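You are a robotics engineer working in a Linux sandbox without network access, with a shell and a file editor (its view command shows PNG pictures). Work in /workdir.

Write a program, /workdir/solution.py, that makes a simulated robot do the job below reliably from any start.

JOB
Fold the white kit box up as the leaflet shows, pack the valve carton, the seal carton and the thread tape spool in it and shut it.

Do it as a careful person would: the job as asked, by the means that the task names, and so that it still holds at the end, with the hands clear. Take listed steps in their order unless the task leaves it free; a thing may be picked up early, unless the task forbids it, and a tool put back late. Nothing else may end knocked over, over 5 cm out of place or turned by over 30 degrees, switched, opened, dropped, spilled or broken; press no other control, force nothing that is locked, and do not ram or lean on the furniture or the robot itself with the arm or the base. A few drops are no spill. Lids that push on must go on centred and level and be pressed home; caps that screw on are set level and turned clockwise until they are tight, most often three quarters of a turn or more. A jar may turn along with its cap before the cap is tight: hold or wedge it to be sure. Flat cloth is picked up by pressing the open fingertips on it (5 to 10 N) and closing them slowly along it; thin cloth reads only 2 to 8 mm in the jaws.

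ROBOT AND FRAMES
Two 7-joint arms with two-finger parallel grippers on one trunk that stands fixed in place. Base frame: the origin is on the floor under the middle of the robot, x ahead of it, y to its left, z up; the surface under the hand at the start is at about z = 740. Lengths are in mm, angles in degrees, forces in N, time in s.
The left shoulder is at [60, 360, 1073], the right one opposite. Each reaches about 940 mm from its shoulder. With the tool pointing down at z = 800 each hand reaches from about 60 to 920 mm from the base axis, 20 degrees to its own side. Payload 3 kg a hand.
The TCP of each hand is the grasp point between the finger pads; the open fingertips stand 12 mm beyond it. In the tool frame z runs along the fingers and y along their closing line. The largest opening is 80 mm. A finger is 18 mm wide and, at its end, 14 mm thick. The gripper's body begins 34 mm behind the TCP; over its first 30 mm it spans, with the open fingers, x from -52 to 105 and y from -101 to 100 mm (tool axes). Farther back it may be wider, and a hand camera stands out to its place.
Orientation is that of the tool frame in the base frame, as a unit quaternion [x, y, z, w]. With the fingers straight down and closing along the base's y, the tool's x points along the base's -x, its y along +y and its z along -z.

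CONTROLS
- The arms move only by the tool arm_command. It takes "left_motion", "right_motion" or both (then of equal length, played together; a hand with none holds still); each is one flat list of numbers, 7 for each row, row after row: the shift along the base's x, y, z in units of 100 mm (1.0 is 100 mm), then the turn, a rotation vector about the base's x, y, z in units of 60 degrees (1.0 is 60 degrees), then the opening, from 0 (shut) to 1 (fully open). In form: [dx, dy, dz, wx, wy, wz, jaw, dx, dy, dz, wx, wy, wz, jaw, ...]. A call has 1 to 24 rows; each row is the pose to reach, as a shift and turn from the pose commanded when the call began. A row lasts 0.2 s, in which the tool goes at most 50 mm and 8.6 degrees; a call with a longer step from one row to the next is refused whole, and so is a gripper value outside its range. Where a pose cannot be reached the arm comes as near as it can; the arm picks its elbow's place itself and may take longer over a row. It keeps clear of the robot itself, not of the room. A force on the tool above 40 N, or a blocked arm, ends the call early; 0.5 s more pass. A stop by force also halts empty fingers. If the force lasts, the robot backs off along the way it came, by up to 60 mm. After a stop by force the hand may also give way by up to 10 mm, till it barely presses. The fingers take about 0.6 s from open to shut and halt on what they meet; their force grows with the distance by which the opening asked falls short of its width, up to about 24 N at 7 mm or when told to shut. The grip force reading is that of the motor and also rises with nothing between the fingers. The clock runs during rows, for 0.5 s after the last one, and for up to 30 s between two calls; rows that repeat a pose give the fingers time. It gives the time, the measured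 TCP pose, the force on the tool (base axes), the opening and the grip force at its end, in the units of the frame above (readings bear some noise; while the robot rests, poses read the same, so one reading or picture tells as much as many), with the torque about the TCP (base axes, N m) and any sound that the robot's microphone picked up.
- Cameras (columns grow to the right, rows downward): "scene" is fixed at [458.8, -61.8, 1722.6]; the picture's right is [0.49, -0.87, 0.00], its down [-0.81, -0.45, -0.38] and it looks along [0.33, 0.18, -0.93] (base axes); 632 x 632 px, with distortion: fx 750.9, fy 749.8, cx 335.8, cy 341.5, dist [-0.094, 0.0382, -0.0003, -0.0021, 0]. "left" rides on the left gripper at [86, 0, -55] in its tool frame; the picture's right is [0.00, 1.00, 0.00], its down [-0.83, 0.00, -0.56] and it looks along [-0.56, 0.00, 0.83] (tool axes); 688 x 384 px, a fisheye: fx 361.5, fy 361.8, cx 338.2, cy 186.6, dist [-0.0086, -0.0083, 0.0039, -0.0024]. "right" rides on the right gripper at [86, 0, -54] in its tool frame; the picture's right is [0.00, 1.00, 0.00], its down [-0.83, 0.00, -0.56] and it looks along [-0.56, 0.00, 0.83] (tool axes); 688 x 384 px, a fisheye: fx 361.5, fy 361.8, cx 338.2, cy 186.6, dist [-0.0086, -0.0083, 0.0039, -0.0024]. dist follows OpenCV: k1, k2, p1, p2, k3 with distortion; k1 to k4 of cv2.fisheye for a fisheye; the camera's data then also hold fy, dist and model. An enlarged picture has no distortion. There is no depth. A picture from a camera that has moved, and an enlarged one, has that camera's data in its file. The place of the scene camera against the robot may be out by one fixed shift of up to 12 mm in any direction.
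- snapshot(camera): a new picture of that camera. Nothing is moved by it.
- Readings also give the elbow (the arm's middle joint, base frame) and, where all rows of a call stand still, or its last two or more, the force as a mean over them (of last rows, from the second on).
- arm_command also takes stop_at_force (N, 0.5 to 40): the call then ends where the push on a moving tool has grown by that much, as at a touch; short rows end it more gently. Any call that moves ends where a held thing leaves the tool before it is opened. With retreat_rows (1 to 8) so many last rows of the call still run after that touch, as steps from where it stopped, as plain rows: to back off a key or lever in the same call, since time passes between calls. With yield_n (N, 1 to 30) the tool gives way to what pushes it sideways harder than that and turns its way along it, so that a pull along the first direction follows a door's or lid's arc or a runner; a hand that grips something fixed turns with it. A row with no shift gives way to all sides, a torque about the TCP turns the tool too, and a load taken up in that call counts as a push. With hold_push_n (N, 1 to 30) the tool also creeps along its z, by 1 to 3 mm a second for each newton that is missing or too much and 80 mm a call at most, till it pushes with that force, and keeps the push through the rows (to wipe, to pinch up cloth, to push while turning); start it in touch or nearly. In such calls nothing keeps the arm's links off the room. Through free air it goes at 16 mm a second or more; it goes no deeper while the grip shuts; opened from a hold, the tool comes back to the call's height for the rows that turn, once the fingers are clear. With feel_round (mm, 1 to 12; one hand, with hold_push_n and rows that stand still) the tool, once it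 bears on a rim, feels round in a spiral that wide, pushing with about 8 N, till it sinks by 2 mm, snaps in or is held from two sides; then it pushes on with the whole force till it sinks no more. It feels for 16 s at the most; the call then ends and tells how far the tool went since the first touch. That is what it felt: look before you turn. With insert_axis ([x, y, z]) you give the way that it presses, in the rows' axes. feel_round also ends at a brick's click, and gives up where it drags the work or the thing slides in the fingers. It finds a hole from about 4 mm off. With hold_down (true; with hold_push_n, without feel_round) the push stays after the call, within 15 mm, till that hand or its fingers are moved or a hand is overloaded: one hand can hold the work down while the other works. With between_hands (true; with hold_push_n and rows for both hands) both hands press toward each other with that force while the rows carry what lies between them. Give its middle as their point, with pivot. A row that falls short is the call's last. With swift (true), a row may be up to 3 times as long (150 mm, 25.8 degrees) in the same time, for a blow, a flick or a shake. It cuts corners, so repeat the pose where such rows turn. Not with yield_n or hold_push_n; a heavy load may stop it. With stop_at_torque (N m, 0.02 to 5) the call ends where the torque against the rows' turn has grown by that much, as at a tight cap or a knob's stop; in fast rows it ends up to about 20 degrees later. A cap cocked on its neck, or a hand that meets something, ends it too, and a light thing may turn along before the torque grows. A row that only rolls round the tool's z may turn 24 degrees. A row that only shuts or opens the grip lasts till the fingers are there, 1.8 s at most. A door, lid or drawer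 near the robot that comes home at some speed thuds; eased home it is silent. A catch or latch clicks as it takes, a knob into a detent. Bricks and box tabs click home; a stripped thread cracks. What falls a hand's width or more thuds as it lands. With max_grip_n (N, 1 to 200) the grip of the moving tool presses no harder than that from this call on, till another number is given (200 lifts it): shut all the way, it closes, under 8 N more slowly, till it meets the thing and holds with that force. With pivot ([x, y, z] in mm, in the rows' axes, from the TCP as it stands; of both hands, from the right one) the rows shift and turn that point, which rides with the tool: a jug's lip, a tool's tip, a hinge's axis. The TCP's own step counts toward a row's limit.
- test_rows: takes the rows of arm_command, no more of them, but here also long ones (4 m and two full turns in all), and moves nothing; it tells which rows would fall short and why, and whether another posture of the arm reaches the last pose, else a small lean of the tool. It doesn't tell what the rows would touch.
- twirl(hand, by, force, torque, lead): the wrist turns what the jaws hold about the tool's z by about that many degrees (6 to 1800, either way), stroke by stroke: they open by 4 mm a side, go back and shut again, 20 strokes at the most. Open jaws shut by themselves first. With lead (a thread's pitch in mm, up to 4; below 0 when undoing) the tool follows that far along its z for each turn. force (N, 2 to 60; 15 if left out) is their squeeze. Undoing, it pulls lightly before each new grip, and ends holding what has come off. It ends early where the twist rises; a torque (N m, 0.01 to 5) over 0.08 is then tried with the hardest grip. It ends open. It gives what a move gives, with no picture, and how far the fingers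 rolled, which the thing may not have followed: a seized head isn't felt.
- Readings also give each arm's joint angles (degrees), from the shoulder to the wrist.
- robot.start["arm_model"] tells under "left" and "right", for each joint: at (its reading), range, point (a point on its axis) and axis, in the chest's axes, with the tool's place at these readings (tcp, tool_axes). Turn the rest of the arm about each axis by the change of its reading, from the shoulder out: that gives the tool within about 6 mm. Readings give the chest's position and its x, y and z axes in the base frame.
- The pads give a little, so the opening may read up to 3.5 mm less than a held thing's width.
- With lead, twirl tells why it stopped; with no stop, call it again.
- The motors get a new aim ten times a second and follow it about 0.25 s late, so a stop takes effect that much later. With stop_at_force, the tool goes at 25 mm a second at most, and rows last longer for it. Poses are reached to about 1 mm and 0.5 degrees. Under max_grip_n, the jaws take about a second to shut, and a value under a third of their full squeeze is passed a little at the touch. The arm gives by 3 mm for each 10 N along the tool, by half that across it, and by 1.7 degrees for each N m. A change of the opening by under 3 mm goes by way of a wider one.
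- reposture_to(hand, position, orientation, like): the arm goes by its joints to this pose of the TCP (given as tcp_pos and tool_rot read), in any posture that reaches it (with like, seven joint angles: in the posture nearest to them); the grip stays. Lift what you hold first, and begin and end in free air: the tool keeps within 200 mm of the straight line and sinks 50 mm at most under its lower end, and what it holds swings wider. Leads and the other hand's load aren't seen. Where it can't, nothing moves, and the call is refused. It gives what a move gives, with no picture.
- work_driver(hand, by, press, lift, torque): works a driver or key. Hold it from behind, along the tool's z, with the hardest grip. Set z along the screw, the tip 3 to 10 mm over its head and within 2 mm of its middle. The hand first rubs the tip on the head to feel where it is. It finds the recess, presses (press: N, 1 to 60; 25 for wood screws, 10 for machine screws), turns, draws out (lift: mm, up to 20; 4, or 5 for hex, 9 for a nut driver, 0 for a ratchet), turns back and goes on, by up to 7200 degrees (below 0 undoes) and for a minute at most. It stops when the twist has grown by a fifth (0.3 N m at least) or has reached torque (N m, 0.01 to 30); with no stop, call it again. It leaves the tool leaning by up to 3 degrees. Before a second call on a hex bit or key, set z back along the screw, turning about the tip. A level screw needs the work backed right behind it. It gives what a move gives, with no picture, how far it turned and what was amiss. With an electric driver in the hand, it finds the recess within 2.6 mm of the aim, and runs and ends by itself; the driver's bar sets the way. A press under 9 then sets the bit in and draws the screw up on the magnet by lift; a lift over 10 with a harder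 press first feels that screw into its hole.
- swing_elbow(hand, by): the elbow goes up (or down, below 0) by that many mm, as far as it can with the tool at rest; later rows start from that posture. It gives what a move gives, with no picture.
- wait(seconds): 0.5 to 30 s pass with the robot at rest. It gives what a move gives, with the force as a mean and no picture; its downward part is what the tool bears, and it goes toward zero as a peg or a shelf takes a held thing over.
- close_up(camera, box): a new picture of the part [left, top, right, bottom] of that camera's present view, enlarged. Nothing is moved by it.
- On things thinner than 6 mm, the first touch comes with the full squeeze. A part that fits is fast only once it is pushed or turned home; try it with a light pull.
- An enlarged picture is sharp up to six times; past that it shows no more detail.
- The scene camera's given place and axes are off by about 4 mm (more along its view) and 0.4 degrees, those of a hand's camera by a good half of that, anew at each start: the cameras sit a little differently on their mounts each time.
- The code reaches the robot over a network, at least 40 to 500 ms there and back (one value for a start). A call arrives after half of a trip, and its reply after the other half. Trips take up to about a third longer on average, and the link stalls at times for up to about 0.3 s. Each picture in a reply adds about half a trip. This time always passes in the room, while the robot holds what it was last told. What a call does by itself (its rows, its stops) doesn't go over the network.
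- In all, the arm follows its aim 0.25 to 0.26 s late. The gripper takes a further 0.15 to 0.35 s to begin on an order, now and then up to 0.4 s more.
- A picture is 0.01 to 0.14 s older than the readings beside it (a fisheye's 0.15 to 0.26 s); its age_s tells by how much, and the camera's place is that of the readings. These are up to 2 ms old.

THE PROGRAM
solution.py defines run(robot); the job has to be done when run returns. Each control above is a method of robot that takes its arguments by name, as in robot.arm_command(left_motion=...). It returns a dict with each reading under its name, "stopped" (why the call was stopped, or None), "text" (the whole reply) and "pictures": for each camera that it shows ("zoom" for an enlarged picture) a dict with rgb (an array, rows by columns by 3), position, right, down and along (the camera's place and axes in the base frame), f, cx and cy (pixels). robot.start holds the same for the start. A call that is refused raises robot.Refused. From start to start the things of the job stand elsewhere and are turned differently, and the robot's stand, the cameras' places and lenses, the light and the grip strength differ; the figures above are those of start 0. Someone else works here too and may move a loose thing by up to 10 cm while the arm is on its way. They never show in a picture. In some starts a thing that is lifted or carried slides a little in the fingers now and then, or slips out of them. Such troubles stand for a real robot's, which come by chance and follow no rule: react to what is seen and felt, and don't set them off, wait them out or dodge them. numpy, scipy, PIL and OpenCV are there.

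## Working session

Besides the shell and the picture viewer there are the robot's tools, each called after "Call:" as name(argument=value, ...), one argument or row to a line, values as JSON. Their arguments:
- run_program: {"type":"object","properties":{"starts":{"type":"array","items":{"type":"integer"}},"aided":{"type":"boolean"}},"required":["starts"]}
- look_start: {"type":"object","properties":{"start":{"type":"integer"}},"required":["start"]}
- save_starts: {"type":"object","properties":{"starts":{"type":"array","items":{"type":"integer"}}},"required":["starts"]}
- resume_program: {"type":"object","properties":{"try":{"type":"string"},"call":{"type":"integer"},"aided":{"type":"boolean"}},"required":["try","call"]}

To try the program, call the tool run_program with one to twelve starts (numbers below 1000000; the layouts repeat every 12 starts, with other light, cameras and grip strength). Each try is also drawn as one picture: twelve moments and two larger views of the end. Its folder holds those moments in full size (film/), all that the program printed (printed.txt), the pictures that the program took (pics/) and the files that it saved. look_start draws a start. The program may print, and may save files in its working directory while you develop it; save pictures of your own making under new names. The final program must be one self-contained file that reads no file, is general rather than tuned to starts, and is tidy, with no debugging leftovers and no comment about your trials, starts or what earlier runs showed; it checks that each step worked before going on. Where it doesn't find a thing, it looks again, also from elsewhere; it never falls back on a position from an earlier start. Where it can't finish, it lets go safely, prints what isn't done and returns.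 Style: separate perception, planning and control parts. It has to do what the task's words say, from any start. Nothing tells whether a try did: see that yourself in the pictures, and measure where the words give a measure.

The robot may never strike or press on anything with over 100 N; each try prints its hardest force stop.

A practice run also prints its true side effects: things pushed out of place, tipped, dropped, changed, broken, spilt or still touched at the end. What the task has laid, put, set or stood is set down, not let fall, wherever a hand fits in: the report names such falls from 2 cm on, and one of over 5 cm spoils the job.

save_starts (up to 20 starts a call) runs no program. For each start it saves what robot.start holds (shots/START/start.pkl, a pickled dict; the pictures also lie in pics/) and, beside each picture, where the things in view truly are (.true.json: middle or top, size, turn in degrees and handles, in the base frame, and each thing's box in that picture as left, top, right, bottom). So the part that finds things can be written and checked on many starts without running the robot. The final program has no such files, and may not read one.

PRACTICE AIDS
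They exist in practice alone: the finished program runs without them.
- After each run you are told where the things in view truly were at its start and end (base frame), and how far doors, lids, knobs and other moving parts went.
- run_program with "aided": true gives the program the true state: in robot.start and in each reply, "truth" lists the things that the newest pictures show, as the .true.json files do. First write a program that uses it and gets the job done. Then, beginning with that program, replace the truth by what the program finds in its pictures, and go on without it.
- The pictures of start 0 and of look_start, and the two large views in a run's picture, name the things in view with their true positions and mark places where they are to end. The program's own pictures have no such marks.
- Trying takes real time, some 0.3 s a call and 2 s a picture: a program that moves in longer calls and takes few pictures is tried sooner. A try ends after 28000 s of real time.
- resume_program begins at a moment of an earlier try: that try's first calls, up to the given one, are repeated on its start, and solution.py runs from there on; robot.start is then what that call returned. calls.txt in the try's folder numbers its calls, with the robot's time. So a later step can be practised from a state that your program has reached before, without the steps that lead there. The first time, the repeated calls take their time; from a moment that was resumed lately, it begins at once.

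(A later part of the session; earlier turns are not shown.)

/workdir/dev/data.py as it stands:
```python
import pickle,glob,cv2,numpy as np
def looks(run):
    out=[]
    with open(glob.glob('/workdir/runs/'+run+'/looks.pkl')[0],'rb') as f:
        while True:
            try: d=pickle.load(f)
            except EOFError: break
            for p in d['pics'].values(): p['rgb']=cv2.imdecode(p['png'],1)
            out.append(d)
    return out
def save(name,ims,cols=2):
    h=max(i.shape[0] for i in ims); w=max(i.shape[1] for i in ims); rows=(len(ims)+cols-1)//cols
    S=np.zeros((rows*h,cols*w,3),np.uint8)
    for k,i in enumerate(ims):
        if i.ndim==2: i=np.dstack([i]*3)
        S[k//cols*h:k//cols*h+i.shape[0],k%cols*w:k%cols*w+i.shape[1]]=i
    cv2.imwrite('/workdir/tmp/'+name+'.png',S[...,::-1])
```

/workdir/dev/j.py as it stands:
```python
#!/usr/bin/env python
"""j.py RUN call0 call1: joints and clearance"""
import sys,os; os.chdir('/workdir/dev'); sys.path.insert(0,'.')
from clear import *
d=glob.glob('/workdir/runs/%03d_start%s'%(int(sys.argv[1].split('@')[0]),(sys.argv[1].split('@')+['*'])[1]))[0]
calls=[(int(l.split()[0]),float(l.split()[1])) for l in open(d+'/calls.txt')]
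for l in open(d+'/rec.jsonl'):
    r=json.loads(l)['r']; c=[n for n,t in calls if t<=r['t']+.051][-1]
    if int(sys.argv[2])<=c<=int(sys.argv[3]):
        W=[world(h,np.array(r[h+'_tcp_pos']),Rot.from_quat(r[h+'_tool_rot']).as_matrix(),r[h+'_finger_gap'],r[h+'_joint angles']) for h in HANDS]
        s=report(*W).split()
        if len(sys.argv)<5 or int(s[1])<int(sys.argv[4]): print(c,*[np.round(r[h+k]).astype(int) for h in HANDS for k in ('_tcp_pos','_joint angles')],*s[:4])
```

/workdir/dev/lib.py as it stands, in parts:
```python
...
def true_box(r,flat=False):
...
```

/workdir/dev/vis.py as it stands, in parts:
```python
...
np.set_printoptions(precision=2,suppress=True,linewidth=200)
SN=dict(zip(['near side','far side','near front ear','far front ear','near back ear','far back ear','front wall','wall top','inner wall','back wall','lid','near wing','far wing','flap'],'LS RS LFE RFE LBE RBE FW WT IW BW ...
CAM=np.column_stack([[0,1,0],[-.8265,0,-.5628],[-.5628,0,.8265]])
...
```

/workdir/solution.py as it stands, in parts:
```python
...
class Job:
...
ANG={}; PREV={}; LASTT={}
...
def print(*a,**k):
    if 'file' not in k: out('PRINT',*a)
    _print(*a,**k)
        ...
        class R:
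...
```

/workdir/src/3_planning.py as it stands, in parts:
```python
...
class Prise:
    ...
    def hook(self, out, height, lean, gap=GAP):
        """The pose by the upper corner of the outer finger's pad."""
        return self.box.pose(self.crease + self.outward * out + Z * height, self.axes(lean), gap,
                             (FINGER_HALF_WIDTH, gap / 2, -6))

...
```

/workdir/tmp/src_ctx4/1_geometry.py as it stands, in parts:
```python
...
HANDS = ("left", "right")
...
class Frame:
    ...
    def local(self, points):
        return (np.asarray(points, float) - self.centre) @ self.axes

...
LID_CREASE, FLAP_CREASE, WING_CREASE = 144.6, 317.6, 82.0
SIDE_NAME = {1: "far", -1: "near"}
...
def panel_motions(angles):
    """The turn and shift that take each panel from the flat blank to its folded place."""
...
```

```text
truly, at the end (base frame, mm): white kit box wall top middle [663.0, 38.0, 795.0], turned to 81.5 degrees (shut 90.0, open 0.0); white kit box left front ear middle [608.0, 24.0, 768.0], turned to 89.6 degrees (shut 90.0, open 0.0); white kit box front wall middle [664.0, 35.0, 768.0], turned to 89.5 degrees (shut 90.0, open 0.0); white kit box back wall middle [618.0, 213.0, 768.0], turned to 89.1 degrees (shut 90.0, open 0.0); white kit box inner wall middle [662.0, 42.0, 769.0], turned to 97.6 degrees (shut 90.0, open 0.0); white kit box lid flap middle [661.0, 46.0, 770.0], turned to 88.3 degrees (shut 90.0, open 0.0); white kit box left lid wing middle [560.0, 106.0, 772.0], turned to 88.0 degrees (shut 90.0, open 0.0); white kit box lid middle [639.0, 130.0, 793.0], turned to 91.8 degrees (shut 90.0, open 0.0); white kit box left side middle [557.0, 102.0, 768.0], turned to 89.4 degrees (shut 90.0, open 0.0); white kit box right side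 middle [725.0, 146.0, 768.0], turned to 89.3 degrees (shut 90.0, open 0.0)
truly, parts that move: white kit box left back ear turns from 90 (shut) to 0 (open) degrees: 0 at the start, -41.7 to 148.2 on the way, 89.6 at the end; white kit box left side turns from 90 (shut) to 0 (open) degrees: -0 at the start, -3.2 to 151.6 on the way, 89.4 at the end; white kit box back wall turns from 90 (shut) to 0 (open) degrees: -0 at the start, -0.5 to 89.9 on the way, 89.1 at the end; white kit box left lid wing turns from 90 (shut) to 0 (open) degrees: 0 at the start, -0.2 to 99.1 on the way, 88 at the end; white kit box lid turns from 90 (shut) to 0 (open) degrees: -0 at the start, -1.5 to 91.8 on the way, 91.8 at the end; white kit box right back ear turns from 90 (shut) to 0 (open) degrees: 0 at the start, -36.1 to 147.4 on the way, 89.6 at the end; white kit box left front ear turns from 90 (shut) to 0 (open) degrees: -0 at the start, -41.3 to 148.1 on the way, 89.6 at the end; white kit box right side turns from 90 (shut) to 0 (open) degrees: -0 at the start, -0 to 150.3 on the way, 89.3 at the end

start 126: the program ran to its end; ended at 1105 s after 419 calls; force stops 0; side effects: none; picture: runs/057_start126/film.png
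truly, at the start (base frame, mm): white kit box middle [658.0, 163.0, 741.0], turned -1.0 degrees; valve carton middle [820.0, -192.0, 750.0], turned -110.0 degrees; white kit box inside top [658.0, 164.0, 743.0], turned -1.0 degrees; seal carton middle [819.0, -68.0, 750.0], turned -98.0 degrees; thread tape spool middle [716.0, -223.0, 749.0], turned -52.0 degrees; white kit box left side middle [545.0, 166.0, 741.0], turned to -0.0 degrees (shut 90.0, open 0.0); white kit box left front ear middle [542.0, 48.0, 741.0], turned to -0.0 degrees (shut 90.0, open 0.0); white kit box left back ear middle [548.0, 283.0, 741.0], turned to 0.0 degrees (shut 90.0, open 0.0); white kit box front wall middle [655.0, 44.0, 741.0], turned to -0.0 degrees (shut 90.0, open 0.0); white kit box back wall middle [661.0, 281.0, 741.0], turned to -0.0 degrees (shut 90.0, open 0.0); white kit box wall top middle [654.0, 14.0, 741.0], turned to 0.0 degrees (shut 90.0, open 0.0); white kit box inner wall middle [653.0, -15.0, 741.0], turned to 0.0 degrees (shut 90.0, open 0.0); white kit box left lid wing middle [561.0, 400.0, 741.0], turned to 0.0 degrees (shut 90.0, open 0.0); white kit box right side middle [771.0, 160.0, 741.0], turned to -0.0 degrees (shut 90.0, open 0.0); white kit box lid middle [664.0, 394.0, 741.0], turned to -0.0 degrees (shut 90.0, open 0.0); white kit box right front ear middle [768.0, 42.0, 741.0], turned to -0.0 degrees (shut 90.0, open 0.0)
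truly, at the end (base frame, mm): white kit box wall top middle [644.0, -1.0, 795.0], turned to 80.6 degrees (shut 90.0, open 0.0); white kit box front wall middle [644.0, -4.0, 768.0], turned to 89.5 degrees (shut 90.0, open 0.0); white kit box inner wall middle [644.0, 3.0, 769.0], turned to 98.5 degrees (shut 90.0, open 0.0); white kit box lid flap middle [644.0, 7.0, 768.0], turned to 87.4 degrees (shut 90.0, open 0.0); white kit box back wall middle [646.0, 180.0, 768.0], turned to 89.0 degrees (shut 90.0, open 0.0); white kit box lid middle [645.0, 94.0, 792.0], turned to 92.6 degrees (shut 90.0, open 0.0); white kit box left lid wing middle [562.0, 92.0, 771.0], turned to 88.0 degrees (shut 90.0, open 0.0); white kit box left side middle [558.0, 89.0, 768.0], turned to 89.7 degrees (shut 90.0, open 0.0); white kit box right side middle [731.0, 87.0, 768.0], turned to 89.8 degrees (shut 90.0, open 0.0)
truly, parts that move: white kit box left side turns from 90 (shut) to 0 (open) degrees: -0 at the start, -1.3 to 151.2 on the way, 89.7 at the end; white kit box left front ear turns from 90 (shut) to 0 (open) degrees: -0 at the start, -39.8 to 148.4 on the way, 89.6 at the end; white kit box left back ear turns from 90 (shut) to 0 (open) degrees: 0 at the start, -40.2 to 147.8 on the way, 89.6 at the end; white kit box front wall turns from 90 (shut) to 0 (open) degrees: -0 at the start, -0.2 to 90.5 on the way, 89.5 at the end; white kit box back wall turns from 90 (shut) to 0 (open) degrees: -0 at the start, -0.8 to 90.5 on the way, 89 at the end; white kit box wall top turns from 90 (shut) to 0 (open) degrees: 0 at the start, 0 to 97.2 on the way, 80.6 at the end; white kit box inner wall turns from 90 (shut) to 0 (open) degrees: 0 at the start, 0 to 100.4 on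 the way, 98.5 at the end; white kit box left lid wing turns from 90 (shut) to 0 (open) degrees: 0 at the start, -0.1 to 99.1 on the way, 88 at the end
Setback in the step 'stand the sides up': something is in the way

start 127: the program ran to its end; ended at 1025 s after 427 calls; force stops 0; side effects: none; picture: runs/057_start127/film.png
truly, at the start (base frame, mm): white kit box middle [685.0, 105.0, 741.0], turned -13.0 degrees; valve carton middle [827.0, -122.0, 750.0], turned -108.0 degrees; white kit box inside top [686.0, 106.0, 743.0], turned -13.0 degrees; seal carton middle [709.0, -171.0, 750.0], turned -104.0 degrees; thread tape spool middle [586.0, -158.0, 749.0], turned -82.0 degrees; white kit box left back ear middle [602.0, 245.0, 741.0], turned to 0.0 degrees (shut 90.0, open 0.0); white kit box back wall middle [712.0, 220.0, 741.0], turned to 0.0 degrees (shut 90.0, open 0.0); white kit box left lid wing middle [638.0, 356.0, 741.0], turned to 0.0 degrees (shut 90.0, open 0.0); white kit box lid middle [737.0, 330.0, 741.0], turned to -0.0 degrees (shut 90.0, open 0.0); white kit box left side middle [575.0, 130.0, 741.0], turned to -0.0 degrees (shut 90.0, open 0.0); white kit box right back ear middle [822.0, 194.0, 741.0], turned to 0.0 degrees (shut 90.0, open 0.0); white kit box right lid wing middle [838.0, 310.0, 741.0], turned to 0.0 degrees (shut 90.0, open 0.0); white kit box lid flap middle [762.0, 435.0, 741.0], turned to -0.0 degrees (shut 90.0, open 0.0); white kit box inner wall middle [645.0, -68.0, 741.0], turned to 0.0 degrees (shut 90.0, open 0.0); white kit box right side middle [796.0, 79.0, 741.0], turned to -0.0 degrees (shut 90.0, open 0.0); white kit box wall top middle [652.0, -40.0, 741.0], turned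 to 0.0 degrees (shut 90.0, open 0.0)
truly, at the end (base frame, mm): white kit box inside top [645.0, 96.0, 743.0], turned 3.0 degrees; white kit box wall top middle [650.0, 6.0, 795.0], turned to 80.5 degrees (shut 90.0, open 0.0); white kit box front wall middle [650.0, 3.0, 768.0], turned to 89.5 degrees (shut 90.0, open 0.0); white kit box left front ear middle [593.0, 3.0, 768.0], turned to 89.6 degrees (shut 90.0, open 0.0); white kit box inner wall middle [650.0, 10.0, 769.0], turned to 98.6 degrees (shut 90.0, open 0.0); white kit box lid flap middle [649.0, 14.0, 768.0], turned to 87.4 degrees (shut 90.0, open 0.0); white kit box back wall middle [639.0, 187.0, 768.0], turned to 88.7 degrees (shut 90.0, open 0.0); white kit box lid middle [644.0, 101.0, 792.0], turned to 92.7 degrees (shut 90.0, open 0.0); white kit box left lid wing middle [562.0, 93.0, 772.0], turned to 88.0 degrees (shut 90.0, open 0.0); white kit box left side middle [558.0, 90.0, 768.0], turned to 89.4 degrees (shut 90.0, open 0.0); white kit box right side middle [731.0, 100.0, 768.0], turned to 89.7 degrees (shut 90.0, open 0.0)
truly, parts that move: white kit box left back ear turns from 90 (shut) to 0 (open) degrees: 0 at the start, -41.4 to 147.6 on the way, 89.5 at the end; white kit box back wall turns from 90 (shut) to 0 (open) degrees: 0 at the start, -0.5 to 90.4 on the way, 88.7 at the end; white kit box left lid wing turns from 90 (shut) to 0 (open) degrees: 0 at the start, 0 to 99.4 on the way, 88 at the end; white kit box lid turns from 90 (shut) to 0 (open) degrees: -0 at the start, -2.4 to 92.7 on the way, 92.7 at the end; white kit box left side turns from 90 (shut) to 0 (open) degrees: -0 at the start, -1.9 to 151.5 on the way, 89.4 at the end; white kit box right back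 ear turns from 90 (shut) to 0 (open) degrees: 0 at the start, -30.3 to 148 on the way, 89.5 at the end; white kit box right lid wing turns from 90 (shut) to 0 (open) degrees: 0 at the start, 0 to 102.6 on the way, 88 at the end; white kit box lid flap turns from 90 (shut) to 0 (open) degrees: -0 at the start, -0 to 116.5 on the way, 87.4 at the end

start 128: the program ran to its end; ended at 940 s after 417 calls; force stops 0; side effects: none; picture: runs/057_start128/film.png
truly, at the start (base frame, mm): white kit box middle [708.0, 140.0, 741.0], turned 11.0 degrees; valve carton middle [864.0, -170.0, 750.0], turned -48.0 degrees; white kit box inside top [708.0, 141.0, 743.0], turned 11.0 degrees; seal carton middle [749.0, -130.0, 750.0], turned -95.0 degrees; thread tape spool middle [638.0, -171.0, 749.0], turned -71.0 degrees; white kit box left back ear middle [574.0, 233.0, 741.0], turned to 0.0 degrees (shut 90.0, open 0.0); white kit box left side middle [597.0, 118.0, 741.0], turned to -0.0 degrees (shut 90.0, open 0.0); white kit box back wall middle [685.0, 256.0, 741.0], turned to 0.0 degrees (shut 90.0, open 0.0); white kit box left lid wing middle [562.0, 350.0, 741.0], turned to 0.0 degrees (shut 90.0, open 0.0); white kit box lid middle [663.0, 367.0, 741.0], turned to -0.0 degrees (shut 90.0, open 0.0); white kit box left front ear middle [620.0, 3.0, 741.0], turned to -0.0 degrees (shut 90.0, open 0.0); white kit box right back ear middle [796.0, 277.0, 741.0], turned to 0.0 degrees (shut 90.0, open 0.0); white kit box right side middle [819.0, 162.0, 741.0], turned to -0.0 degrees (shut 90.0, open 0.0); white kit box front wall middle [731.0, 24.0, 741.0], turned to -0.0 degrees (shut 90.0, open 0.0); white kit box right lid wing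 middle [764.0, 390.0, 741.0], turned to 0.0 degrees (shut 90.0, open 0.0); white kit box wall top middle [736.0, -6.0, 741.0], turned to 0.0 degrees (shut 90.0, open 0.0)
truly, at the end (base frame, mm): white kit box middle [642.0, 86.0, 741.0], turned 0.0 degrees; white kit box wall top middle [643.0, -2.0, 795.0], turned to 80.6 degrees (shut 90.0, open 0.0); white kit box front wall middle [643.0, -6.0, 768.0], turned to 89.5 degrees (shut 90.0, open 0.0); white kit box inner wall middle [643.0, 1.0, 769.0], turned to 98.6 degrees (shut 90.0, open 0.0); white kit box left back ear middle [584.0, 174.0, 768.0], turned to 89.5 degrees (shut 90.0, open 0.0); white kit box lid flap middle [643.0, 6.0, 769.0], turned to 86.9 degrees (shut 90.0, open 0.0); white kit box back wall middle [642.0, 179.0, 768.0], turned to 88.2 degrees (shut 90.0, open 0.0); white kit box lid middle [642.0, 93.0, 793.0], turned to 93.0 degrees (shut 90.0, open 0.0); white kit box left lid wing middle [560.0, 89.0, 772.0], turned to 88.0 degrees (shut 90.0, open 0.0); white kit box left side middle [556.0, 86.0, 768.0], turned to 89.7 degrees (shut 90.0, open 0.0); white kit box right lid wing middle [725.0, 90.0, 772.0], turned to 88.0 degrees (shut 90.0, open 0.0); white kit box right side middle [729.0, 87.0, 768.0], turned to 89.7 degrees (shut 90.0, open 0.0)
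truly, parts that move: white kit box left back ear turns from 90 (shut) to 0 (open) degrees: 0 at the start, -37.7 to 148.2 on the way, 89.5 at the end; white kit box left side turns from 90 (shut) to 0 (open) degrees: -0 at the start, -2.1 to 150.6 on the way, 89.7 at the end; white kit box back wall turns from 90 (shut) to 0 (open) degrees: 0 at the start, -0.4 to 90.4 on the way, 88.2 at the end; white kit box left lid wing turns from 90 (shut) to 0 (open) degrees: 0 at the start, 0 to 99 on the way, 88 at the end; white kit box lid turns from 90 (shut) to 0 (open) degrees: -0 at the start, -1.9 to 93 on the way, 93 at the end; white kit box left front ear turns from 90 (shut) to 0 (open) degrees: -0 at the start, -37.2 to 148 on the way, 89.6 at the end; white kit box right back ear turns from 90 (shut) to 0 (open) degrees: 0 at the start, -36.5 to 147.8 on the way, 89.5 at the end; white kit box right side turns from 90 (shut) to 0 (open) degrees: -0 at the start, -0 to 150.4 on the way, 89.7 at the end

start 129: the program ran to its end; ended at 1020 s after 439 calls; force stops 0; side effects: none; picture: runs/057_start129/film.png
truly, at the start (base frame, mm): white kit box middle [689.0, 156.0, 741.0], turned -22.0 degrees; valve carton middle [889.0, -163.0, 750.0], turned -94.0 degrees; white kit box inside top [690.0, 157.0, 743.0], turned -22.0 degrees; seal carton middle [772.0, -101.0, 750.0], turned -93.0 degrees; thread tape spool middle [599.0, -141.0, 749.0], turned -82.0 degrees; white kit box left side middle [584.0, 198.0, 741.0], turned to -0.0 degrees (shut 90.0, open 0.0); white kit box left front ear middle [541.0, 89.0, 741.0], turned to -0.0 degrees (shut 90.0, open 0.0); white kit box left back ear middle [628.0, 307.0, 741.0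], turned to 0.0 degrees (shut 90.0, open 0.0); white kit box front wall middle [645.0, 46.0, 741.0], turned to -0.0 degrees (shut 90.0, open 0.0); white kit box back wall middle [733.0, 266.0, 741.0], turned to -0.0 degrees (shut 90.0, open 0.0); white kit box wall top middle [634.0, 18.0, 741.0], turned to 0.0 degrees (shut 90.0, open 0.0); white kit box inner wall middle [623.0, -9.0, 741.0], turned to 0.0 degrees (shut 90.0, open 0.0); white kit box right side middle [794.0, 114.0, 741.0], turned to -0.0 degrees (shut 90.0, open 0.0); white kit box left lid wing middle [681.0, 412.0, 741.0], turned to 0.0 degrees (shut 90.0, open 0.0); white kit box right front ear middle [751.0, 5.0, 741.0], turned to -0.0 degrees (shut 90.0, open 0.0); white kit box right back ear middle [838.0, 223.0, 741.0], turned to 0.0 degrees (shut 90.0, open 0.0)
truly, at the end (base frame, mm): white kit box middle [642.0, 82.0, 741.0], turned 1.0 degrees; white kit box wall top middle [643.0, -6.0, 795.0], turned to 81.2 degrees (shut 90.0, open 0.0); white kit box front wall middle [643.0, -9.0, 768.0], turned to 89.5 degrees (shut 90.0, open 0.0); white kit box inner wall middle [643.0, -2.0, 769.0], turned to 98.0 degrees (shut 90.0, open 0.0); white kit box left back ear middle [584.0, 170.0, 768.0], turned to 89.5 degrees (shut 90.0, open 0.0); white kit box lid flap middle [643.0, 2.0, 769.0], turned to 86.3 degrees (shut 90.0, open 0.0); white kit box back wall middle [641.0, 175.0, 768.0], turned to 87.7 degrees (shut 90.0, open 0.0); white kit box lid middle [642.0, 90.0, 793.0], turned to 93.5 degrees (shut 90.0, open 0.0); white kit box left lid wing middle [559.0, 85.0, 772.0], turned to 88.0 degrees (shut 90.0, open 0.0); white kit box left side middle [555.0, 81.0, 768.0],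 turned to 89.5 degrees (shut 90.0, open 0.0); white kit box right lid wing middle [725.0, 88.0, 772.0], turned to 88.0 degrees (shut 90.0, open 0.0); white kit box right side middle [729.0, 84.0, 768.0], turned to 89.7 degrees (shut 90.0, open 0.0)
truly, parts that move: white kit box left side turns from 90 (shut) to 0 (open) degrees: -0 at the start, -0.6 to 151.4 on the way, 89.5 at the end; white kit box left front ear turns from 90 (shut) to 0 (open) degrees: -0 at the start, -40.4 to 147.8 on the way, 89.6 at the end; white kit box left back ear turns from 90 (shut) to 0 (open) degrees: 0 at the start, -40.8 to 148.6 on the way, 89.5 at the end; white kit box front wall turns from 90 (shut) to 0 (open) degrees: -0 at the start, -0 to 90.5 on the way, 89.5 at the end; white kit box back wall turns from 90 (shut) to 0 (open) degrees: -0 at the start, -0.4 to 90.5 on the way, 87.7 at the end; white kit box wall top turns from 90 (shut) to 0 (open) degrees: 0 at the start, 0 to 90.9 on the way, 81.2 at the end; white kit box inner wall turns from 90 (shut) to 0 (open) degrees: 0 at the start, 0 to 110.8 on the way, 98 at the end; white kit box right side turns from 90 (shut) to 0 (open) degrees: -0 at the start, -0 to 149 on the way, 89.7 at the end

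start 130: the program ran to its end; ended at 942 s after 414 calls; force stops 0; side effects: none; picture: runs/057_start130/film.png
truly, at the start (base frame, mm): white kit box middle [676.0, 114.0, 741.0], turned 12.0 degrees; valve carton middle [818.0, -225.0, 750.0], turned -99.0 degrees; white kit box inside top [676.0, 116.0, 743.0], turned 12.0 degrees; seal carton middle [722.0, -188.0, 750.0], turned -96.0 degrees; thread tape spool middle [639.0, -159.0, 749.0], turned -63.0 degrees; white kit box left back ear middle [542.0, 207.0, 741.0], turned to 0.0 degrees (shut 90.0, open 0.0); white kit box back wall middle [653.0, 230.0, 741.0], turned to 0.0 degrees (shut 90.0, open 0.0); white kit box left side middle [565.0, 92.0, 741.0], turned to -0.0 degrees (shut 90.0, open 0.0); white kit box left lid wing middle [529.0, 324.0, 741.0], turned to 0.0 degrees (shut 90.0, open 0.0); white kit box lid middle [630.0, 341.0, 741.0], turned to -0.0 degrees (shut 90.0, open 0.0); white kit box right back ear middle [763.0, 252.0, 741.0], turned to 0.0 degrees (shut 90.0, open 0.0); white kit box right side middle [787.0, 137.0, 741.0], turned to -0.0 degrees (shut 90.0, open 0.0); white kit box left front ear middle [589.0, -24.0, 741.0], turned to -0.0 degrees (shut 90.0, open 0.0); white kit box front wall middle [700.0, -2.0, 741.0], turned to -0.0 degrees (shut 90.0, open 0.0); white kit box right lid wing middle [730.0, 365.0, 741.0], turned to 0.0 degrees (shut 90.0, open 0.0); white kit box inner wall middle [712.0, -60.0, 741.0], turned to 0.0 degrees (shut 90.0, open 0.0)
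truly, at the end (base frame, mm): white kit box middle [644.0, 89.0, 741.0], turned 0.0 degrees; white kit box wall top middle [645.0, 0.0, 795.0], turned to 80.4 degrees (shut 90.0, open 0.0); white kit box front wall middle [645.0, -3.0, 768.0], turned to 89.5 degrees (shut 90.0, open 0.0); white kit box inner wall middle [645.0, 4.0, 769.0], turned to 98.7 degrees (shut 90.0, open 0.0); white kit box lid flap middle [645.0, 9.0, 769.0], turned to 86.7 degrees (shut 90.0, open 0.0); white kit box back wall middle [643.0, 181.0, 768.0], turned to 88.1 degrees (shut 90.0, open 0.0); white kit box lid middle [644.0, 96.0, 793.0], turned to 93.2 degrees (shut 90.0, open 0.0); white kit box left lid wing middle [561.0, 92.0, 772.0], turned to 88.0 degrees (shut 90.0, open 0.0); white kit box left side middle [557.0, 88.0, 768.0], turned to 89.7 degrees (shut 90.0, open 0.0); white kit box right side middle [731.0, 90.0, 768.0], turned to 89.6 degrees (shut 90.0, open 0.0)
truly, parts that move: white kit box left back ear turns from 90 (shut) to 0 (open) degrees: 0 at the start, -38.6 to 148.5 on the way, 89.5 at the end; white kit box back wall turns from 90 (shut) to 0 (open) degrees: 0 at the start, -0.3 to 90.4 on the way, 88.1 at the end; white kit box left side turns from 90 (shut) to 0 (open) degrees: -0 at the start, -1.7 to 150.8 on the way, 89.7 at the end; white kit box left lid wing turns from 90 (shut) to 0 (open) degrees: 0 at the start, 0 to 99.4 on the way, 88 at the end; white kit box lid turns from 90 (shut) to 0 (open) degrees: -0 at the start, -2.6 to 93.2 on the way, 93.2 at the end; white kit box right back ear turns from 90 (shut) to 0 (open) degrees: 0 at the start, -33.2 to 147.8 on the way, 89.5 at the end; white kit box right side turns from 90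 (shut) to 0 (open) degrees: -0 at the start, -0 to 149.6 on the way, 89.6 at the end; white kit box left front ear turns from 90 (shut) to 0 (open) degrees: -0 at the start, -38.2 to 148.1 on the way, 89.6 at the end

start 131: the program ran to its end; ended at 926 s after 427 calls; force stops 0; side effects: none; picture: runs/057_start131/film.png
truly, at the start (base frame, mm): white kit box middle [722.0, 134.0, 741.0], turned -10.0 degrees; valve carton middle [878.0, -155.0, 750.0], turned -96.0 degrees; white kit box inside top [722.0, 135.0, 743.0], turned -10.0 degrees; seal carton middle [763.0, -187.0, 750.0], turned -88.0 degrees; thread tape spool middle [615.0, -186.0, 749.0], turned -95.0 degrees; white kit box left side middle [610.0, 154.0, 741.0], turned to -0.0 degrees (shut 90.0, open 0.0); white kit box left back ear middle [632.0, 270.0, 741.0], turned to 0.0 degrees (shut 90.0, open 0.0); white kit box left front ear middle [589.0, 38.0, 741.0], turned to -0.0 degrees (shut 90.0, open 0.0); white kit box back wall middle [743.0, 250.0, 741.0], turned to 0.0 degrees (shut 90.0, open 0.0); white kit box front wall middle [700.0, 17.0, 741.0], turned to -0.0 degrees (shut 90.0, open 0.0); white kit box left lid wing middle [663.0, 383.0, 741.0], turned to 0.0 degrees (shut 90.0, open 0.0); white kit box wall top middle [695.0, -12.0, 741.0], turned to 0.0 degrees (shut 90.0, open 0.0); white kit box lid middle [763.0, 361.0, 741.0], turned to -0.0 degrees (shut 90.0, open 0.0); white kit box inner wall middle [689.0, -41.0, 741.0], turned to 0.0 degrees (shut 90.0, open 0.0); white kit box right side middle [833.0, 113.0, 741.0], turned to -0.0 degrees (shut 90.0, open 0.0); white kit box right back ear middle [854.0, 229.0, 741.0], turned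 to 0.0 degrees (shut 90.0, open 0.0)
truly, at the end (base frame, mm): white kit box wall top middle [645.0, -3.0, 795.0], turned to 81.1 degrees (shut 90.0, open 0.0); white kit box front wall middle [645.0, -6.0, 768.0], turned to 89.5 degrees (shut 90.0, open 0.0); white kit box inner wall middle [645.0, 1.0, 769.0], turned to 98.0 degrees (shut 90.0, open 0.0); white kit box lid flap middle [645.0, 5.0, 769.0], turned to 87.7 degrees (shut 90.0, open 0.0); white kit box back wall middle [644.0, 178.0, 768.0], turned to 88.8 degrees (shut 90.0, open 0.0); white kit box lid middle [644.0, 92.0, 793.0], turned to 92.3 degrees (shut 90.0, open 0.0); white kit box left lid wing middle [561.0, 88.0, 772.0], turned to 88.0 degrees (shut 90.0, open 0.0); white kit box left side middle [557.0, 85.0, 768.0], turned to 89.4 degrees (shut 90.0, open 0.0); white kit box right side middle [731.0, 86.0, 768.0], turned to 89.7 degrees (shut 90.0, open 0.0)
truly, parts that move: white kit box left side turns from 90 (shut) to 0 (open) degrees: -0 at the start, -1.5 to 151.6 on the way, 89.4 at the end; white kit box left back ear turns from 90 (shut) to 0 (open) degrees: 0 at the start, -41.5 to 148.3 on the way, 89.5 at the end; white kit box left front ear turns from 90 (shut) to 0 (open) degrees: -0 at the start, -41.1 to 147.6 on the way, 89.6 at the end; white kit box back wall turns from 90 (shut) to 0 (open) degrees: 0 at the start, -0.7 to 90.4 on the way, 88.8 at the end; white kit box front wall turns from 90 (shut) to 0 (open) degrees: -0 at the start, -0 to 90.5 on the way, 89.5 at the end; white kit box left lid wing turns from 90 (shut) to 0 (open) degrees: 0 at the start, 0 to 99.2 on the way, 88 at the end; white kit box wall top turns from 90 (shut) to 0 (open)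 degrees: 0 at the start, 0 to 97.3 on the way, 81.1 at the end; white kit box lid turns from 90 (shut) to 0 (open) degrees: -0 at the start, -2.5 to 92.3 on the way, 92.3 at the end
```

```bash
cd /workdir && cat > F <<'E'
#!/bin/bash
# filtered log
./L "$@" | sed -E "s/ g7[6-9]\.[0-9]//g; s/(valve|seal |threa) [0-9,]+,75[23] y-?[0-9]+ t[0-9]+ ?//g" | grep -vE "\|l( g[0-9.]*)? \|r \| ?$" | cut -c1-${W:-170}
E
chmod +x F; ./S 57 | cut -c1-150 | grep -v "^   15"; ./F 57 @120 s=7
```

```text
057_start120 last 7 tries {0: 2, 7: 4} click [] err 1.5 sup 0.83 F (23, 3) yaw18  26 28 88/90 85 85 27
   7 PRINT Stopped: the step 'roll the front wall over and lock it' did not work. Not done: roll the front wall over and lock it; press the tabs home;
057_start121 last 15 tries {0: 2, 8: 1, 15: 6} click [8, 8] err 1.6 sup 0.88 F (21, 3) yaw18  26 28 88/89 86 87 28 84 84 33 51 49 68
057_start122 last 20 tries {0: 3, 19: 2} click [7, 7] err 0.8 sup 0.85 F (22, 3) yaw18 16.9 22 27 88/89 86 85 28 85 85 33 46 49 69 59
   19 PRINT Setback in the step 'tuck the flap in and press the lid home': a pose is out of reach
057_start123 last 20 tries {0: 3} click [7, 7] err 1.0 sup 0.84 F (21, 3) yaw18 0.9 26 29 88/89 85 85 29 83 84 33 47 51 68 61
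057_start124 last 20 tries {0: 2} click [7, 7] err 0.9 sup 0.86 F (21, 3) yaw18 -0.8 26 26 88/89 84 83 27 82 84 32 45 50 68 61
057_start125 last 20 tries {0: 3} click [7, 7] err 1.5 sup 0.87 F (22, 3) yaw18 14.9 27 26 88/90 84 84 27 83 85 33 46 50 68 59
057_start126 last 20 tries {0: 2, 3: 2} click [7, 7] err 1.2 sup 0.88 F (21, 3) yaw18 -0.7 18 28 17/29/88/89 84 85 28 84 84 33 47 50 68 61
   3 PRINT Setback in the step 'stand the sides up': something is in the way
057_start127 last 20 tries {0: 3} click [7, 7] err 1.0 sup 0.85 F (21, 3) yaw18 3.2 26 28 88/90 86 86 28 85 86 32 47 49 69 60
057_start128 last 20 tries {0: 2} click [7, 7] err 1.1 sup 0.86 F (19, 3) yaw18 0.2 26 27 88/89 84 84 28 83 85 32 42 49 68 61
057_start129 last 20 tries {0: 3, 8: 1} click [8, 8] err 1.6 sup 0.78 F (21, 3) yaw18 0.5 26 27 88/90 85 85 28 84 87 33 47 49 69 60
057_start130 last 20 tries {0: 2, 8: 1} click [8, 8] err 2.8 sup 0.82 F (20, 3) yaw18 0.7 26 27 88/89 88 88 29 85 87 33 54 49 69 60
057_start131 last 20 tries {0: 3} click [7, 7] err 1.7 sup 0.83 F (20, 3) yaw18 0.6 26 27 88/89 86 85 28 85 86 32 49 49 69 60
17:19
# 057_start120
== 7 roll the front wall over and lock it #133
  hold_tray:2 #139 |l g2.9 |r | RBE=-0 RS=90
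  lock_front:8 #140 |l g2.9 |r | white 577,163,742 y1 t0
  lock_front:9 #143 |l g2.9 |r | LFE=89 FW=87 WT=6 IW=5 RFE=90
  lock_front:10 #144 |l g2.9 |r F-0.2,-0.7,2.8 | FW=90 WT=89 IW=8
  lock_front:11 #145 |l F1.5,1.9,0.6 g2.9 |r F-0.5,0.1,8.5 e0.5,1.1,4.3 g23.3 | WT=97 IW=61 LS=90
  lock_front:19 #146 |l F2.6,6.6,1.0 g2.9 |r F-1.6,-7.3,9.2 g9.5 | white 578,166,741 y1 t0 WT=70 IW=110
  lock_front:20 #147 |l g2.9 |r F-2.1,-2.8,7.5 g9.1 | white 577,163,742 y1 t0 WT=76 IW=105
  release_tray:1 #150 |l |r | RBE=-6
look 577.4,161.9 0.9 FW=90 WT=84 IW=76 RS=90 RFE=90 LS=90 LFE=90 sup 0.84  ERR 0.1,-0.7,-0.1 WT+9 IW-28 RBE-7
  hold_tray:2 #166 |l g2.6 |r | RBE=-1
  lock_front:19 #171 |l F1.6,3.7,0.3 g2.6 |r F-0.9,-2.5,0.8 g9.2 | white 578,166,742 y1 t0
  lock_front:20 #172 |l g2.6 |r g9.3 | white 577,163,742 y1 t0
  release_tray:1 #175 |l |r | RBE=-6
look 577.5,162.5 0.9 FW=90 WT=84 IW=76 RS=91 LS=89 sup 0.84  ERR 0.3,-0.8,-0.1 WT+8 IW-27 RBE-7
  hold_tray:2 #189 |l g2.8 |r | RBE=-0
  lock_front:19 #194 |l F1.8,4.6,0.6 g2.8 |r F-2.6,-4.4,1.1 g9.4 | white 578,166,742 y1 t0
  lock_front:20 #195 |l g2.8 |r g8.8 | white 578,163,742 y1 t0
  lock_front:24 #196 |l F0.5,-1.9,-0.7 g2.8 |r | IW=103
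  release_tray:1 #198 |l |r | RBE=-6
  views:2 #205 |l F-0.7,-1.8,0.7 |r |
look 577.7,162.4 0.9 FW=90 WT=84 IW=76 RS=91 LS=89 sup 0.83  ERR 0.4,-1.0,-0.1 WT+7 IW-27 RBE-7
  hold_tray:2 #212 |l g2.7 |r | RBE=-1
  lock_front:19 #217 |l F2.6,5.3,-0.2 g2.7 |r F-2.2,-4.7,1.0 g9.4 | white 579,167,742 y1 t0 IW=106
  lock_front:20 #218 |l g2.7 |r g8.8 | white 578,163,742 y1 t0
  lock_front:24 #219 |l g2.7 |r | IW=104
  release_tray:1 #221 |l |r | RBE=-6
look 578.5,162.7 1.0 FW=90 WT=84 IW=76 RS=91 LS=89 sup 0.83  ERR 0.3,-0.9,-0.1 WT+8 IW-27 RBE-7
PRINT Stopped: the step 'roll the front wall over and lock it' did not work. Not done: roll the front wall over and lock it; press the tabs home; fold the far back ear in
```

```bash
cd /workdir && W=230 ./F 57 @121 s=15 | head -22; W=230 ./F 57 @122 s=18-19 | head -12; ./F 57 @126 s=2-3 | head -12
```

```text
17:19
# 057_start121
== 15 pack the valve carton #285
  sight valve 852.0,-105.8 y101 m4 w44
  hold:1 #295 |l |r | valve 940,-147,750 y-76 t0
PRINT Setback in the step 'pack the valve carton': there is nothing under the fingers
look 577.4,158.5 0.4  sup 0.93  ERR 0.2,-0.3,0.0 IW+12
  sight valve 942.8,-147.1 y103 m5 w44
  hold:1 #314 |l |r |  SHORT right row 1 (row 1: the arm is stretched; short by 5.0 mm and 0.0 degrees)
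PRINT Setback in the step 'pack the valve carton': a pose is out of reach
look 577.4,158.6 0.5  sup 0.93  ERR 0.2,-0.2,0.0 IW+12
  sight valve 943.3,-147.0 y104 m4 w44
  hold:1 #328 |l |r |  SHORT right row 1 (row 1: the arm is stretched; short by 6.0 mm and 0.0 degrees)
PRINT Setback in the step 'pack the valve carton': a pose is out of reach
look 577.0,158.3 0.4  sup 0.94  ERR -0.2,-0.5,-0.1 IW+12
  sight valve 942.4,-147.2 y104 m5 w44
  hold:1 #339 |l |r g8.2 |
  hold:1 #342 |l |r |  SHORT right row 2 (row 2: the arm is stretched; short by 6.0 mm and 0.0 degrees)
PRINT Setback in the step 'pack the valve carton': a pose is out of reach
  views:2 #344 |l |r F-0.1,1.9,-0.7 |
look 577.3,158.5 0.4  sup 0.93  ERR 0.1,-0.4,0.0 IW+12
  sight valve 942.3,-146.9 y103 m3 w44
17:19
# 057_start122
== 18 bring the lid over with its wings inside #362
  swing_lid:6 #369 |l F3.3,-0.4,0.6 |r F-3.9,0.1,0.9 | white 579,158,741 y1 t0 LW=96 RW=97
  swing_lid:12 #370 |l F2.6,0.9,3.5 |r F-3.1,1.0,2.3 | white 581,157,741 y2 t0 LBE=88 RBE=88 BW=62 LID=12 LW=91 RW=101
  swing_lid:12 #371 |l F2.9,0.5,-0.4 |r F-3.4,0.8,0.8 | white 581,112,742 y3 t0 valve 577,160,754 y-178 t0 LBE=90 RBE=90 LID=13
  swing_lid:12 #372 |l F-0.1,-0.9,2.0 |r | white 571,109,741 y16 t0 LID=62 LW=88 RW=87
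  swing_lid:15 #374 |l |r | LID=60
  views:2 #375 |l |r | BW=90
look 571.2,109.3 16.9 BW=90 LID=59 RW=86 RBE=90 LW=88 LBE=90 sup 0.86 v@33,95 s@-17,32 t@52,12 ERR -0.2,0.1,0.1
== 19 tuck the flap in and press the lid home #383
  shut_lid:7 #390 |l |r g52.7 |  SHORT right row 21 (row 21: the arm would meet the other arm; short by 4.0 mm and 4.0 degrees)
17:19
# 057_start126
== 2 start the near side #51
  prise:1 #60 |l |r F-0.2,-0.2,2.0 | white 572,158,742 y0 t0 LS=59
  prise:2 #61 |l |r | white 576,159,742 y1 t0 LS=28
look 576.3,158.8 0.9 LS=28 sup 0.98  ERR 0.7,-0.4,0.0
== 3 stand the sides up #63
  stand_sides:11 #68 |l |r |  STOP row 14 (left hand): the force on the tool changed by as much as was asked; the
PRINT Setback in the step 'stand the sides up': something is in the way
look 576.2,158.6 0.9 RS=17 RFE=-0 RBE=-0 LS=29 LFE=1 LBE=-1 sup 0.94  ERR 0.5,-0.5,-0.0
  stand_sides:11 #83 |l F-2.7,0.7,4.0 |r |
  stand_sides:12 #84 |l F4.1,-0.6,2.7 |r F-3.8,-0.4,1.5 | white 574,159,741 y1 t0 RS=108 LS=115
```

```bash
cd /workdir && ./P dev/j.py 57@122 386 391; ./P dev/j.py 57@122 404 409;  ./P dev/j.py 54@14 405 406; sed -n 1,60p dev/clear.py
```

```text
386 [536 219 930] [  7   2   8 142  36  30 -89] [ 632  -82 1005] [  15   19   12  104   -5   58 -151] block-body 187 wrist-body 209
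387 [538 218 840] [   6   16   11  140   47   19 -101] [ 632  -82 1005] [  15   19   12  104   -5   58 -151] block-body 217 wrist-body 223
388 [537 219 771] [   3   28   15  136   58   12 -113] [ 632  -83 1005] [  15   19   12  104   -5   58 -151] fore-body 221 wrist-body 248
389 [541 209 771] [   5   28   14  135   57   12 -112] [ 632  -83 1005] [  15   19   12  104   -5   58 -151] fore-body 214 wrist-body 238
390 [541 209 771] [   5   28   14  135   57   12 -112] [592  40 939] [39 28 -3 99  3 53 -1] fore-body 77 wrist-body 97
391 [538 219 824] [   6   18   11  140   50   18 -104] [592  40 939] [39 28 -3 99  3 53 -1] block-body 86 wrist-body 88
404 [537 218 841] [  2  15  15 141  45  18 -99] [ 627  -61 1004] [  24   20    4  102   -2   58 -151] block-body 198 wrist-body 202
405 [536 217 771] [  -3   28   21  137   52    9 -109] [ 627  -61 1004] [  24   20    4  102   -2   58 -151] fore-body 206 wrist-body 225
406 [540 208 771] [  -1   29   20  136   51    9 -107] [ 627  -61 1004] [  24   20    4  102   -2   58 -151] fore-body 199 wrist-body 215
407 [540 208 771] [  -1   29   20  136   51    9 -107] [589  55 930] [ 53  31 -17  98  12  52  13] fore-body 68 wrist-body 78
408 [540 208 771] [  -1   29   20  136   51    9 -107] [588  55 928] [ 52  31 -17  98  13  52  13] fore-body 68 wrist-body 78
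409 [540 208 771] [  -1   29   20  136   51    9 -107] [590  55 889] [ 52  34 -16  99  14  48  12] wrist-body 65 fore-body 66
405 [563 199 771] [  9  30   9 131  24  16 -91] [ 633  -82 1005] [  25   19    1  103    0   58 -154] wrist-body 192 fore-body 207
406 [564 198 771] [  9  30   9 131  24  16 -91] [588  29 942] [ 51  28 -16 100   5  54   0] wrist-body 65 fore-body 73
from kin import *
import json,glob
from scipy.spatial import cKDTree
def boxpts(x,y,z,s=5):
    g=np.stack(np.meshgrid(*[np.linspace(a,b,max(2,int((b-a)/s)+1)) for a,b in (x,y,z)]),-1).reshape(-1,3); return g
def cyl(r,z0,z1):
    return np.array([[r*np.cos(a),r*np.sin(a),z] for a in np.linspace(0,6.28,50) for z in np.linspace(z0,z1,int((z1-z0)/5))])
def parts(g): return dict(fing=np.vstack([boxpts((-9,9),(g/2,g/2+20),(-34,12)),boxpts((-9,9),(-g/2-20,-g/2),(-34,12))]),body=np.vstack([boxpts((-20,20),(-101,101),(-70,-34)),boxpts((-31,31),(-101,101),(-110,-70))]),stalk=np.linspace([28,0,-93],[85,0,-65],15),block=boxpts((-52,-30),(-16,16),(-84,-45)),cam=boxpts((75,105),(-13,13),(-82,-48)),wrist=cyl(45,-290,-112))
def world(h,p,R,g,q):
    W={k:v@R.T+p for k,v in parts(g).items()}
    P=fk(h,q,True)[2]; W['fore']=np.linspace(P[3],P[4],60)
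    return W
def report(L,Rr):
    res=[]
    for a in L:
        t=cKDTree(L[a])
        for b in Rr: res.append((t.query(Rr[b])[0].min()-55*((a=='fore')+(b=='fore')),a,b))
    return ' '.join('%s-%s %.0f'%(a,b,d) for d,a,b in sorted(res)[:4])
import cv2
exec(open('/workdir/dev/model.py').read())
def card(B,ang):
    F=panel_frames(ang); W={}
    for n,(_,_,_,poly) in PANELS.items():
        p=np.array(poly,np.float32); g=boxpts((p[:,0].min(),p[:,0].max()),(p[:,1].min(),p[:,1].max()),(1.5,1.5),3)
        g=g[[cv2.pointPolygonTest(p,(float(a),float(b)),True)>-.1 for a,b,_ in g]]
        W[n]=(g@F[n][0].T+F[n][1])@B.R.T+B.c
    return W
def check(tag,B,ang,**P):
    W={}; s=tag; C=card(B,ang)
    for h,p in P.items():
        q0=np.array(M[h]['at'],float); best=None
        for j7 in (-150,-50,60):
            q0[6]=j7; q,e=ik(h,p.p,p.R,q0)
            if best is None or e+abs(q[2])*.01<best[1]+abs(best[0][2])*.01: best=(q,e)
        q,e=best; W[h]=world(h,p.p,p.R,p.gap,q)
        H={k:v for k,v in W[h].items() if k not in('fing','fore')}; al=np.vstack(list(H.values())); on=al[al[:,0]>525]
        s+=f"\n  {h} ik {e:.1f} q3 {q[2]:.0f} q4 {q[3]:.0f} q7 {q[6]:.0f} table {on[:,2].min()-740 if len(on) else 99:.0f} card: {' '.join(report(H,C).split()[:6])}"
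    if len(W)==2: s+='\n  hands: '+report(W['left'],W['right'])
    print(s)
if __name__=='__main__':
  import sys
  for run in sys.argv[1:]:
    for l in open(glob.glob(f'/workdir/runs/{int(run):03d}*/rec.jsonl')[0]):
        r=json.loads(l)['r']; st=any('other arm' in str(v) for v in r.values())
        W=[world(h,np.array(r[h+'_tcp_pos']),Rot.from_quat(r[h+'_tool_rot']).as_matrix(),r[h+'_finger_gap'],r[h+'_joint angles']) for h in HANDS]
        if np.linalg.norm(np.subtract(r['left_tcp_pos'],r['right_tcp_pos']))>330: continue
        s=report(*W)
        if st or r['stopped'] or int(s.split()[1])<40: print(run,r['t'],'STALL' if st else 'STOP' if r['stopped'] else '',s)
```

```bash
cd /workdir && cat > dev/contact.py <<'E'
from vis import *
import json,sys
src=open('/workdir/dev/hook.py').read(); exec(src[src.index('TN='):src.index('def fv')])
d=glob.glob('/workdir/runs/'+sys.argv[1])[0]
t0=[x for x in map(json.loads,open(d+'/state.jsonl')) if x['i']==18][0]; ANG.update(t0['ang'])
for l in open(d+'/rec.jsonl'):
    r=json.loads(l)['r']
    if r['t']<t0['t']: continue
    b=true_box(r)
    if r['left_finger_gap']>3 or r['right_finger_gap']>3 or b.angles['far wing']<70: continue
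    s='%.0f,%.0f y%.1f BW%.0f LID%.0f'%(*b.centre[:2],b.yaw,b.angles['back wall'],b.angles['lid']); M=panel_motions(b.angles)
    for h,sx in zip(HANDS,(1,-1)):
        n=SIDE_NAME[sx]+' wing'; R=Rotation.from_quat(r[h+'_tool_rot']).as_matrix(); T,S=M[n]; s+=' | W%.0f'%b.angles[n]
        for y in (-14,14):
            p=(b.local(r[h+'_tcp_pos']+R@[-9,sx*y,12])-S)@T; s+=' (%.0f,%.0f,%.1f)'%(abs(p[0])-82,p[1]-LID_CREASE,p[2])
    print(s)
E
./P dev/contact.py 055_start8 | awk 'NR%2==1 || NR>17'; for s in 122 125 123 128; do echo $s; ./P dev/contact.py 057_start$s | head -4; done
```

```text
577,162 y1.2 BW32 LID-1 | W73 (38,135,-1.5) (59,117,5.6) | W76 (35,139,-0.9) (41,111,0.1)
579,162 y1.1 BW31 LID-1 | W96 (38,135,0.5) (59,117,-1.1) | W95 (36,135,0.1) (40,108,-0.6)
580,162 y1.2 BW40 LID-1 | W97 (38,135,0.8) (62,120,-1.5) | W94 (35,135,0.5) (44,109,-0.4)
581,161 y1.5 BW50 LID0 | W98 (39,136,1.1) (65,126,-1.8) | W94 (35,135,0.0) (49,111,-1.4)
581,161 y1.4 BW59 LID4 | W99 (38,135,0.8) (66,131,-2.9) | W93 (35,135,0.3) (54,114,-1.1)
581,161 y1.5 BW64 LID14 | W100 (38,130,0.6) (66,134,-3.5) | W92 (35,129,0.3) (59,114,-0.7)
581,158 y1.6 BW82 LID7 | W100 (38,129,1.0) (65,138,-3.0) | W91 (35,127,0.6) (61,117,-0.3)
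581,124 y1.9 BW84 LID6 | W100 (38,129,0.8) (64,138,-2.9) | W91 (35,127,0.5) (62,118,-0.6)
581,124 y2.0 BW87 LID15 | W101 (39,128,0.7) (63,142,-3.0) | W90 (35,125,0.3) (63,121,-0.2)
581,115 y2.1 BW87 LID12 | W101 (47,125,-0.6) (71,139,-4.2) | W90 (42,123,0.1) (70,118,-0.6)
580,104 y1.9 BW87 LID13 | W100 (46,125,-0.4) (70,139,-3.8) | W91 (42,123,0.3) (70,118,-0.5)
580,95 y2.1 BW87 LID16 | W100 (47,125,-0.5) (70,140,-3.5) | W91 (43,123,0.5) (70,119,-0.8)
579,95 y2.6 BW87 LID23 | W100 (49,126,-0.5) (71,144,-3.0) | W91 (43,122,0.1) (71,122,-1.4)
580,94 y3.2 BW87 LID30 | W101 (52,129,-1.2) (71,149,-3.3) | W90 (45,122,0.6) (73,125,-0.4)
580,95 y4.1 BW90 LID36 | W101 (46,130,-0.0) (62,153,-1.2) | W90 (40,123,0.6) (67,131,-1.1)
579,94 y3.8 BW91 LID42 | W102 (44,131,1.0) (57,156,0.2) | W89 (38,124,0.4) (63,135,-0.7)
579,93 y3.9 BW91 LID48 | W101 (45,131,1.1) (55,157,1.0) | W89 (38,123,0.2) (62,137,-0.8)
578,92 y4.2 BW90 LID57 | W101 (47,131,1.2) (54,158,1.8) | W89 (41,122,0.0) (64,139,-1.2)
574,92 y3.8 BW91 LID56 | W88 (45,131,0.7) (52,158,2.7) | W88 (41,122,-1.4) (64,139,-2.0)
574,92 y3.8 BW91 LID56 | W88 (46,132,-1.1) (52,159,0.9) | W88 (41,122,-3.5) (64,139,-4.1)
574,92 y3.8 BW91 LID56 | W88 (-11,141,-5.8) (-4,168,-3.8) | W88 (-15,133,-4.4) (8,150,-5.0)
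574,92 y3.8 BW91 LID56 | W88 (-29,144,-6.6) (-23,171,-4.6) | W88 (-34,136,-5.9) (-11,153,-6.5)
574,92 y3.8 BW91 LID56 | W88 (-55,198,-9.7) (-61,225,-7.6) | W88 (-42,194,-8.2) (-65,211,-8.8)
122
579,159 y1.5 BW30 LID-1 | W97 (38,134,0.5) (59,115,-1.8) | W96 (35,136,0.5) (39,109,-0.1)
581,157 y1.6 BW62 LID12 | W101 (39,131,0.8) (66,133,-4.1) | W91 (34,130,-0.0) (56,113,-0.6)
582,89 y2.6 BW62 LID13 | W100 (99,97,-9.5) (127,100,-13.7) | W91 (95,98,-0.9) (118,82,-2.0)
571,109 y16.1 BW90 LID62 | W87 (60,164,22.3) (64,191,29.3) | W88 (41,126,0.3) (62,144,-5.7)
125
583,156 y1.3 BW28 LID-2 | W94 (39,134,0.3) (59,114,-0.6) | W94 (36,136,0.7) (39,108,-0.2)
584,154 y1.8 BW60 LID14 | W101 (39,130,1.0) (67,132,-3.4) | W92 (35,132,0.5) (58,115,-1.1)
584,85 y2.0 BW60 LID14 | W102 (102,95,-12.4) (130,97,-17.2) | W89 (98,96,1.6) (121,80,1.1)
572,106 y14.8 BW88 LID64 | W87 (61,164,21.4) (65,191,28.4) | W87 (43,128,-1.3) (64,146,-7.1)
123
582,157 y1.0 BW30 LID-2 | W95 (38,134,0.7) (59,115,-0.6) | W96 (36,135,0.5) (40,108,-0.1)
584,154 y1.3 BW62 LID14 | W100 (38,131,0.9) (65,134,-3.2) | W92 (35,131,0.7) (58,115,-0.6)
583,84 y1.6 BW62 LID15 | W99 (99,99,-8.5) (126,103,-12.0) | W92 (96,99,-0.9) (119,84,-2.2)
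580,84 y1.8 BW90 LID61 | W100 (42,127,0.2) (46,155,0.2) | W91 (40,124,0.3) (62,143,-0.9)
128
579,161 y0.7 BW30 LID-1 | W94 (37,133,0.7) (58,115,-0.5) | W96 (36,136,0.6) (40,109,-0.5)
579,158 y0.5 BW64 LID14 | W101 (38,129,0.7) (65,133,-4.0) | W93 (35,130,0.8) (59,116,-0.8)
578,86 y1.4 BW64 LID15 | W100 (93,102,-9.4) (121,107,-13.6) | W91 (90,102,-0.8) (114,88,-2.2)
576,88 y1.2 BW90 LID62 | W101 (42,128,0.3) (46,155,0.3) | W92 (39,123,0.3) (60,142,-1.0)
```

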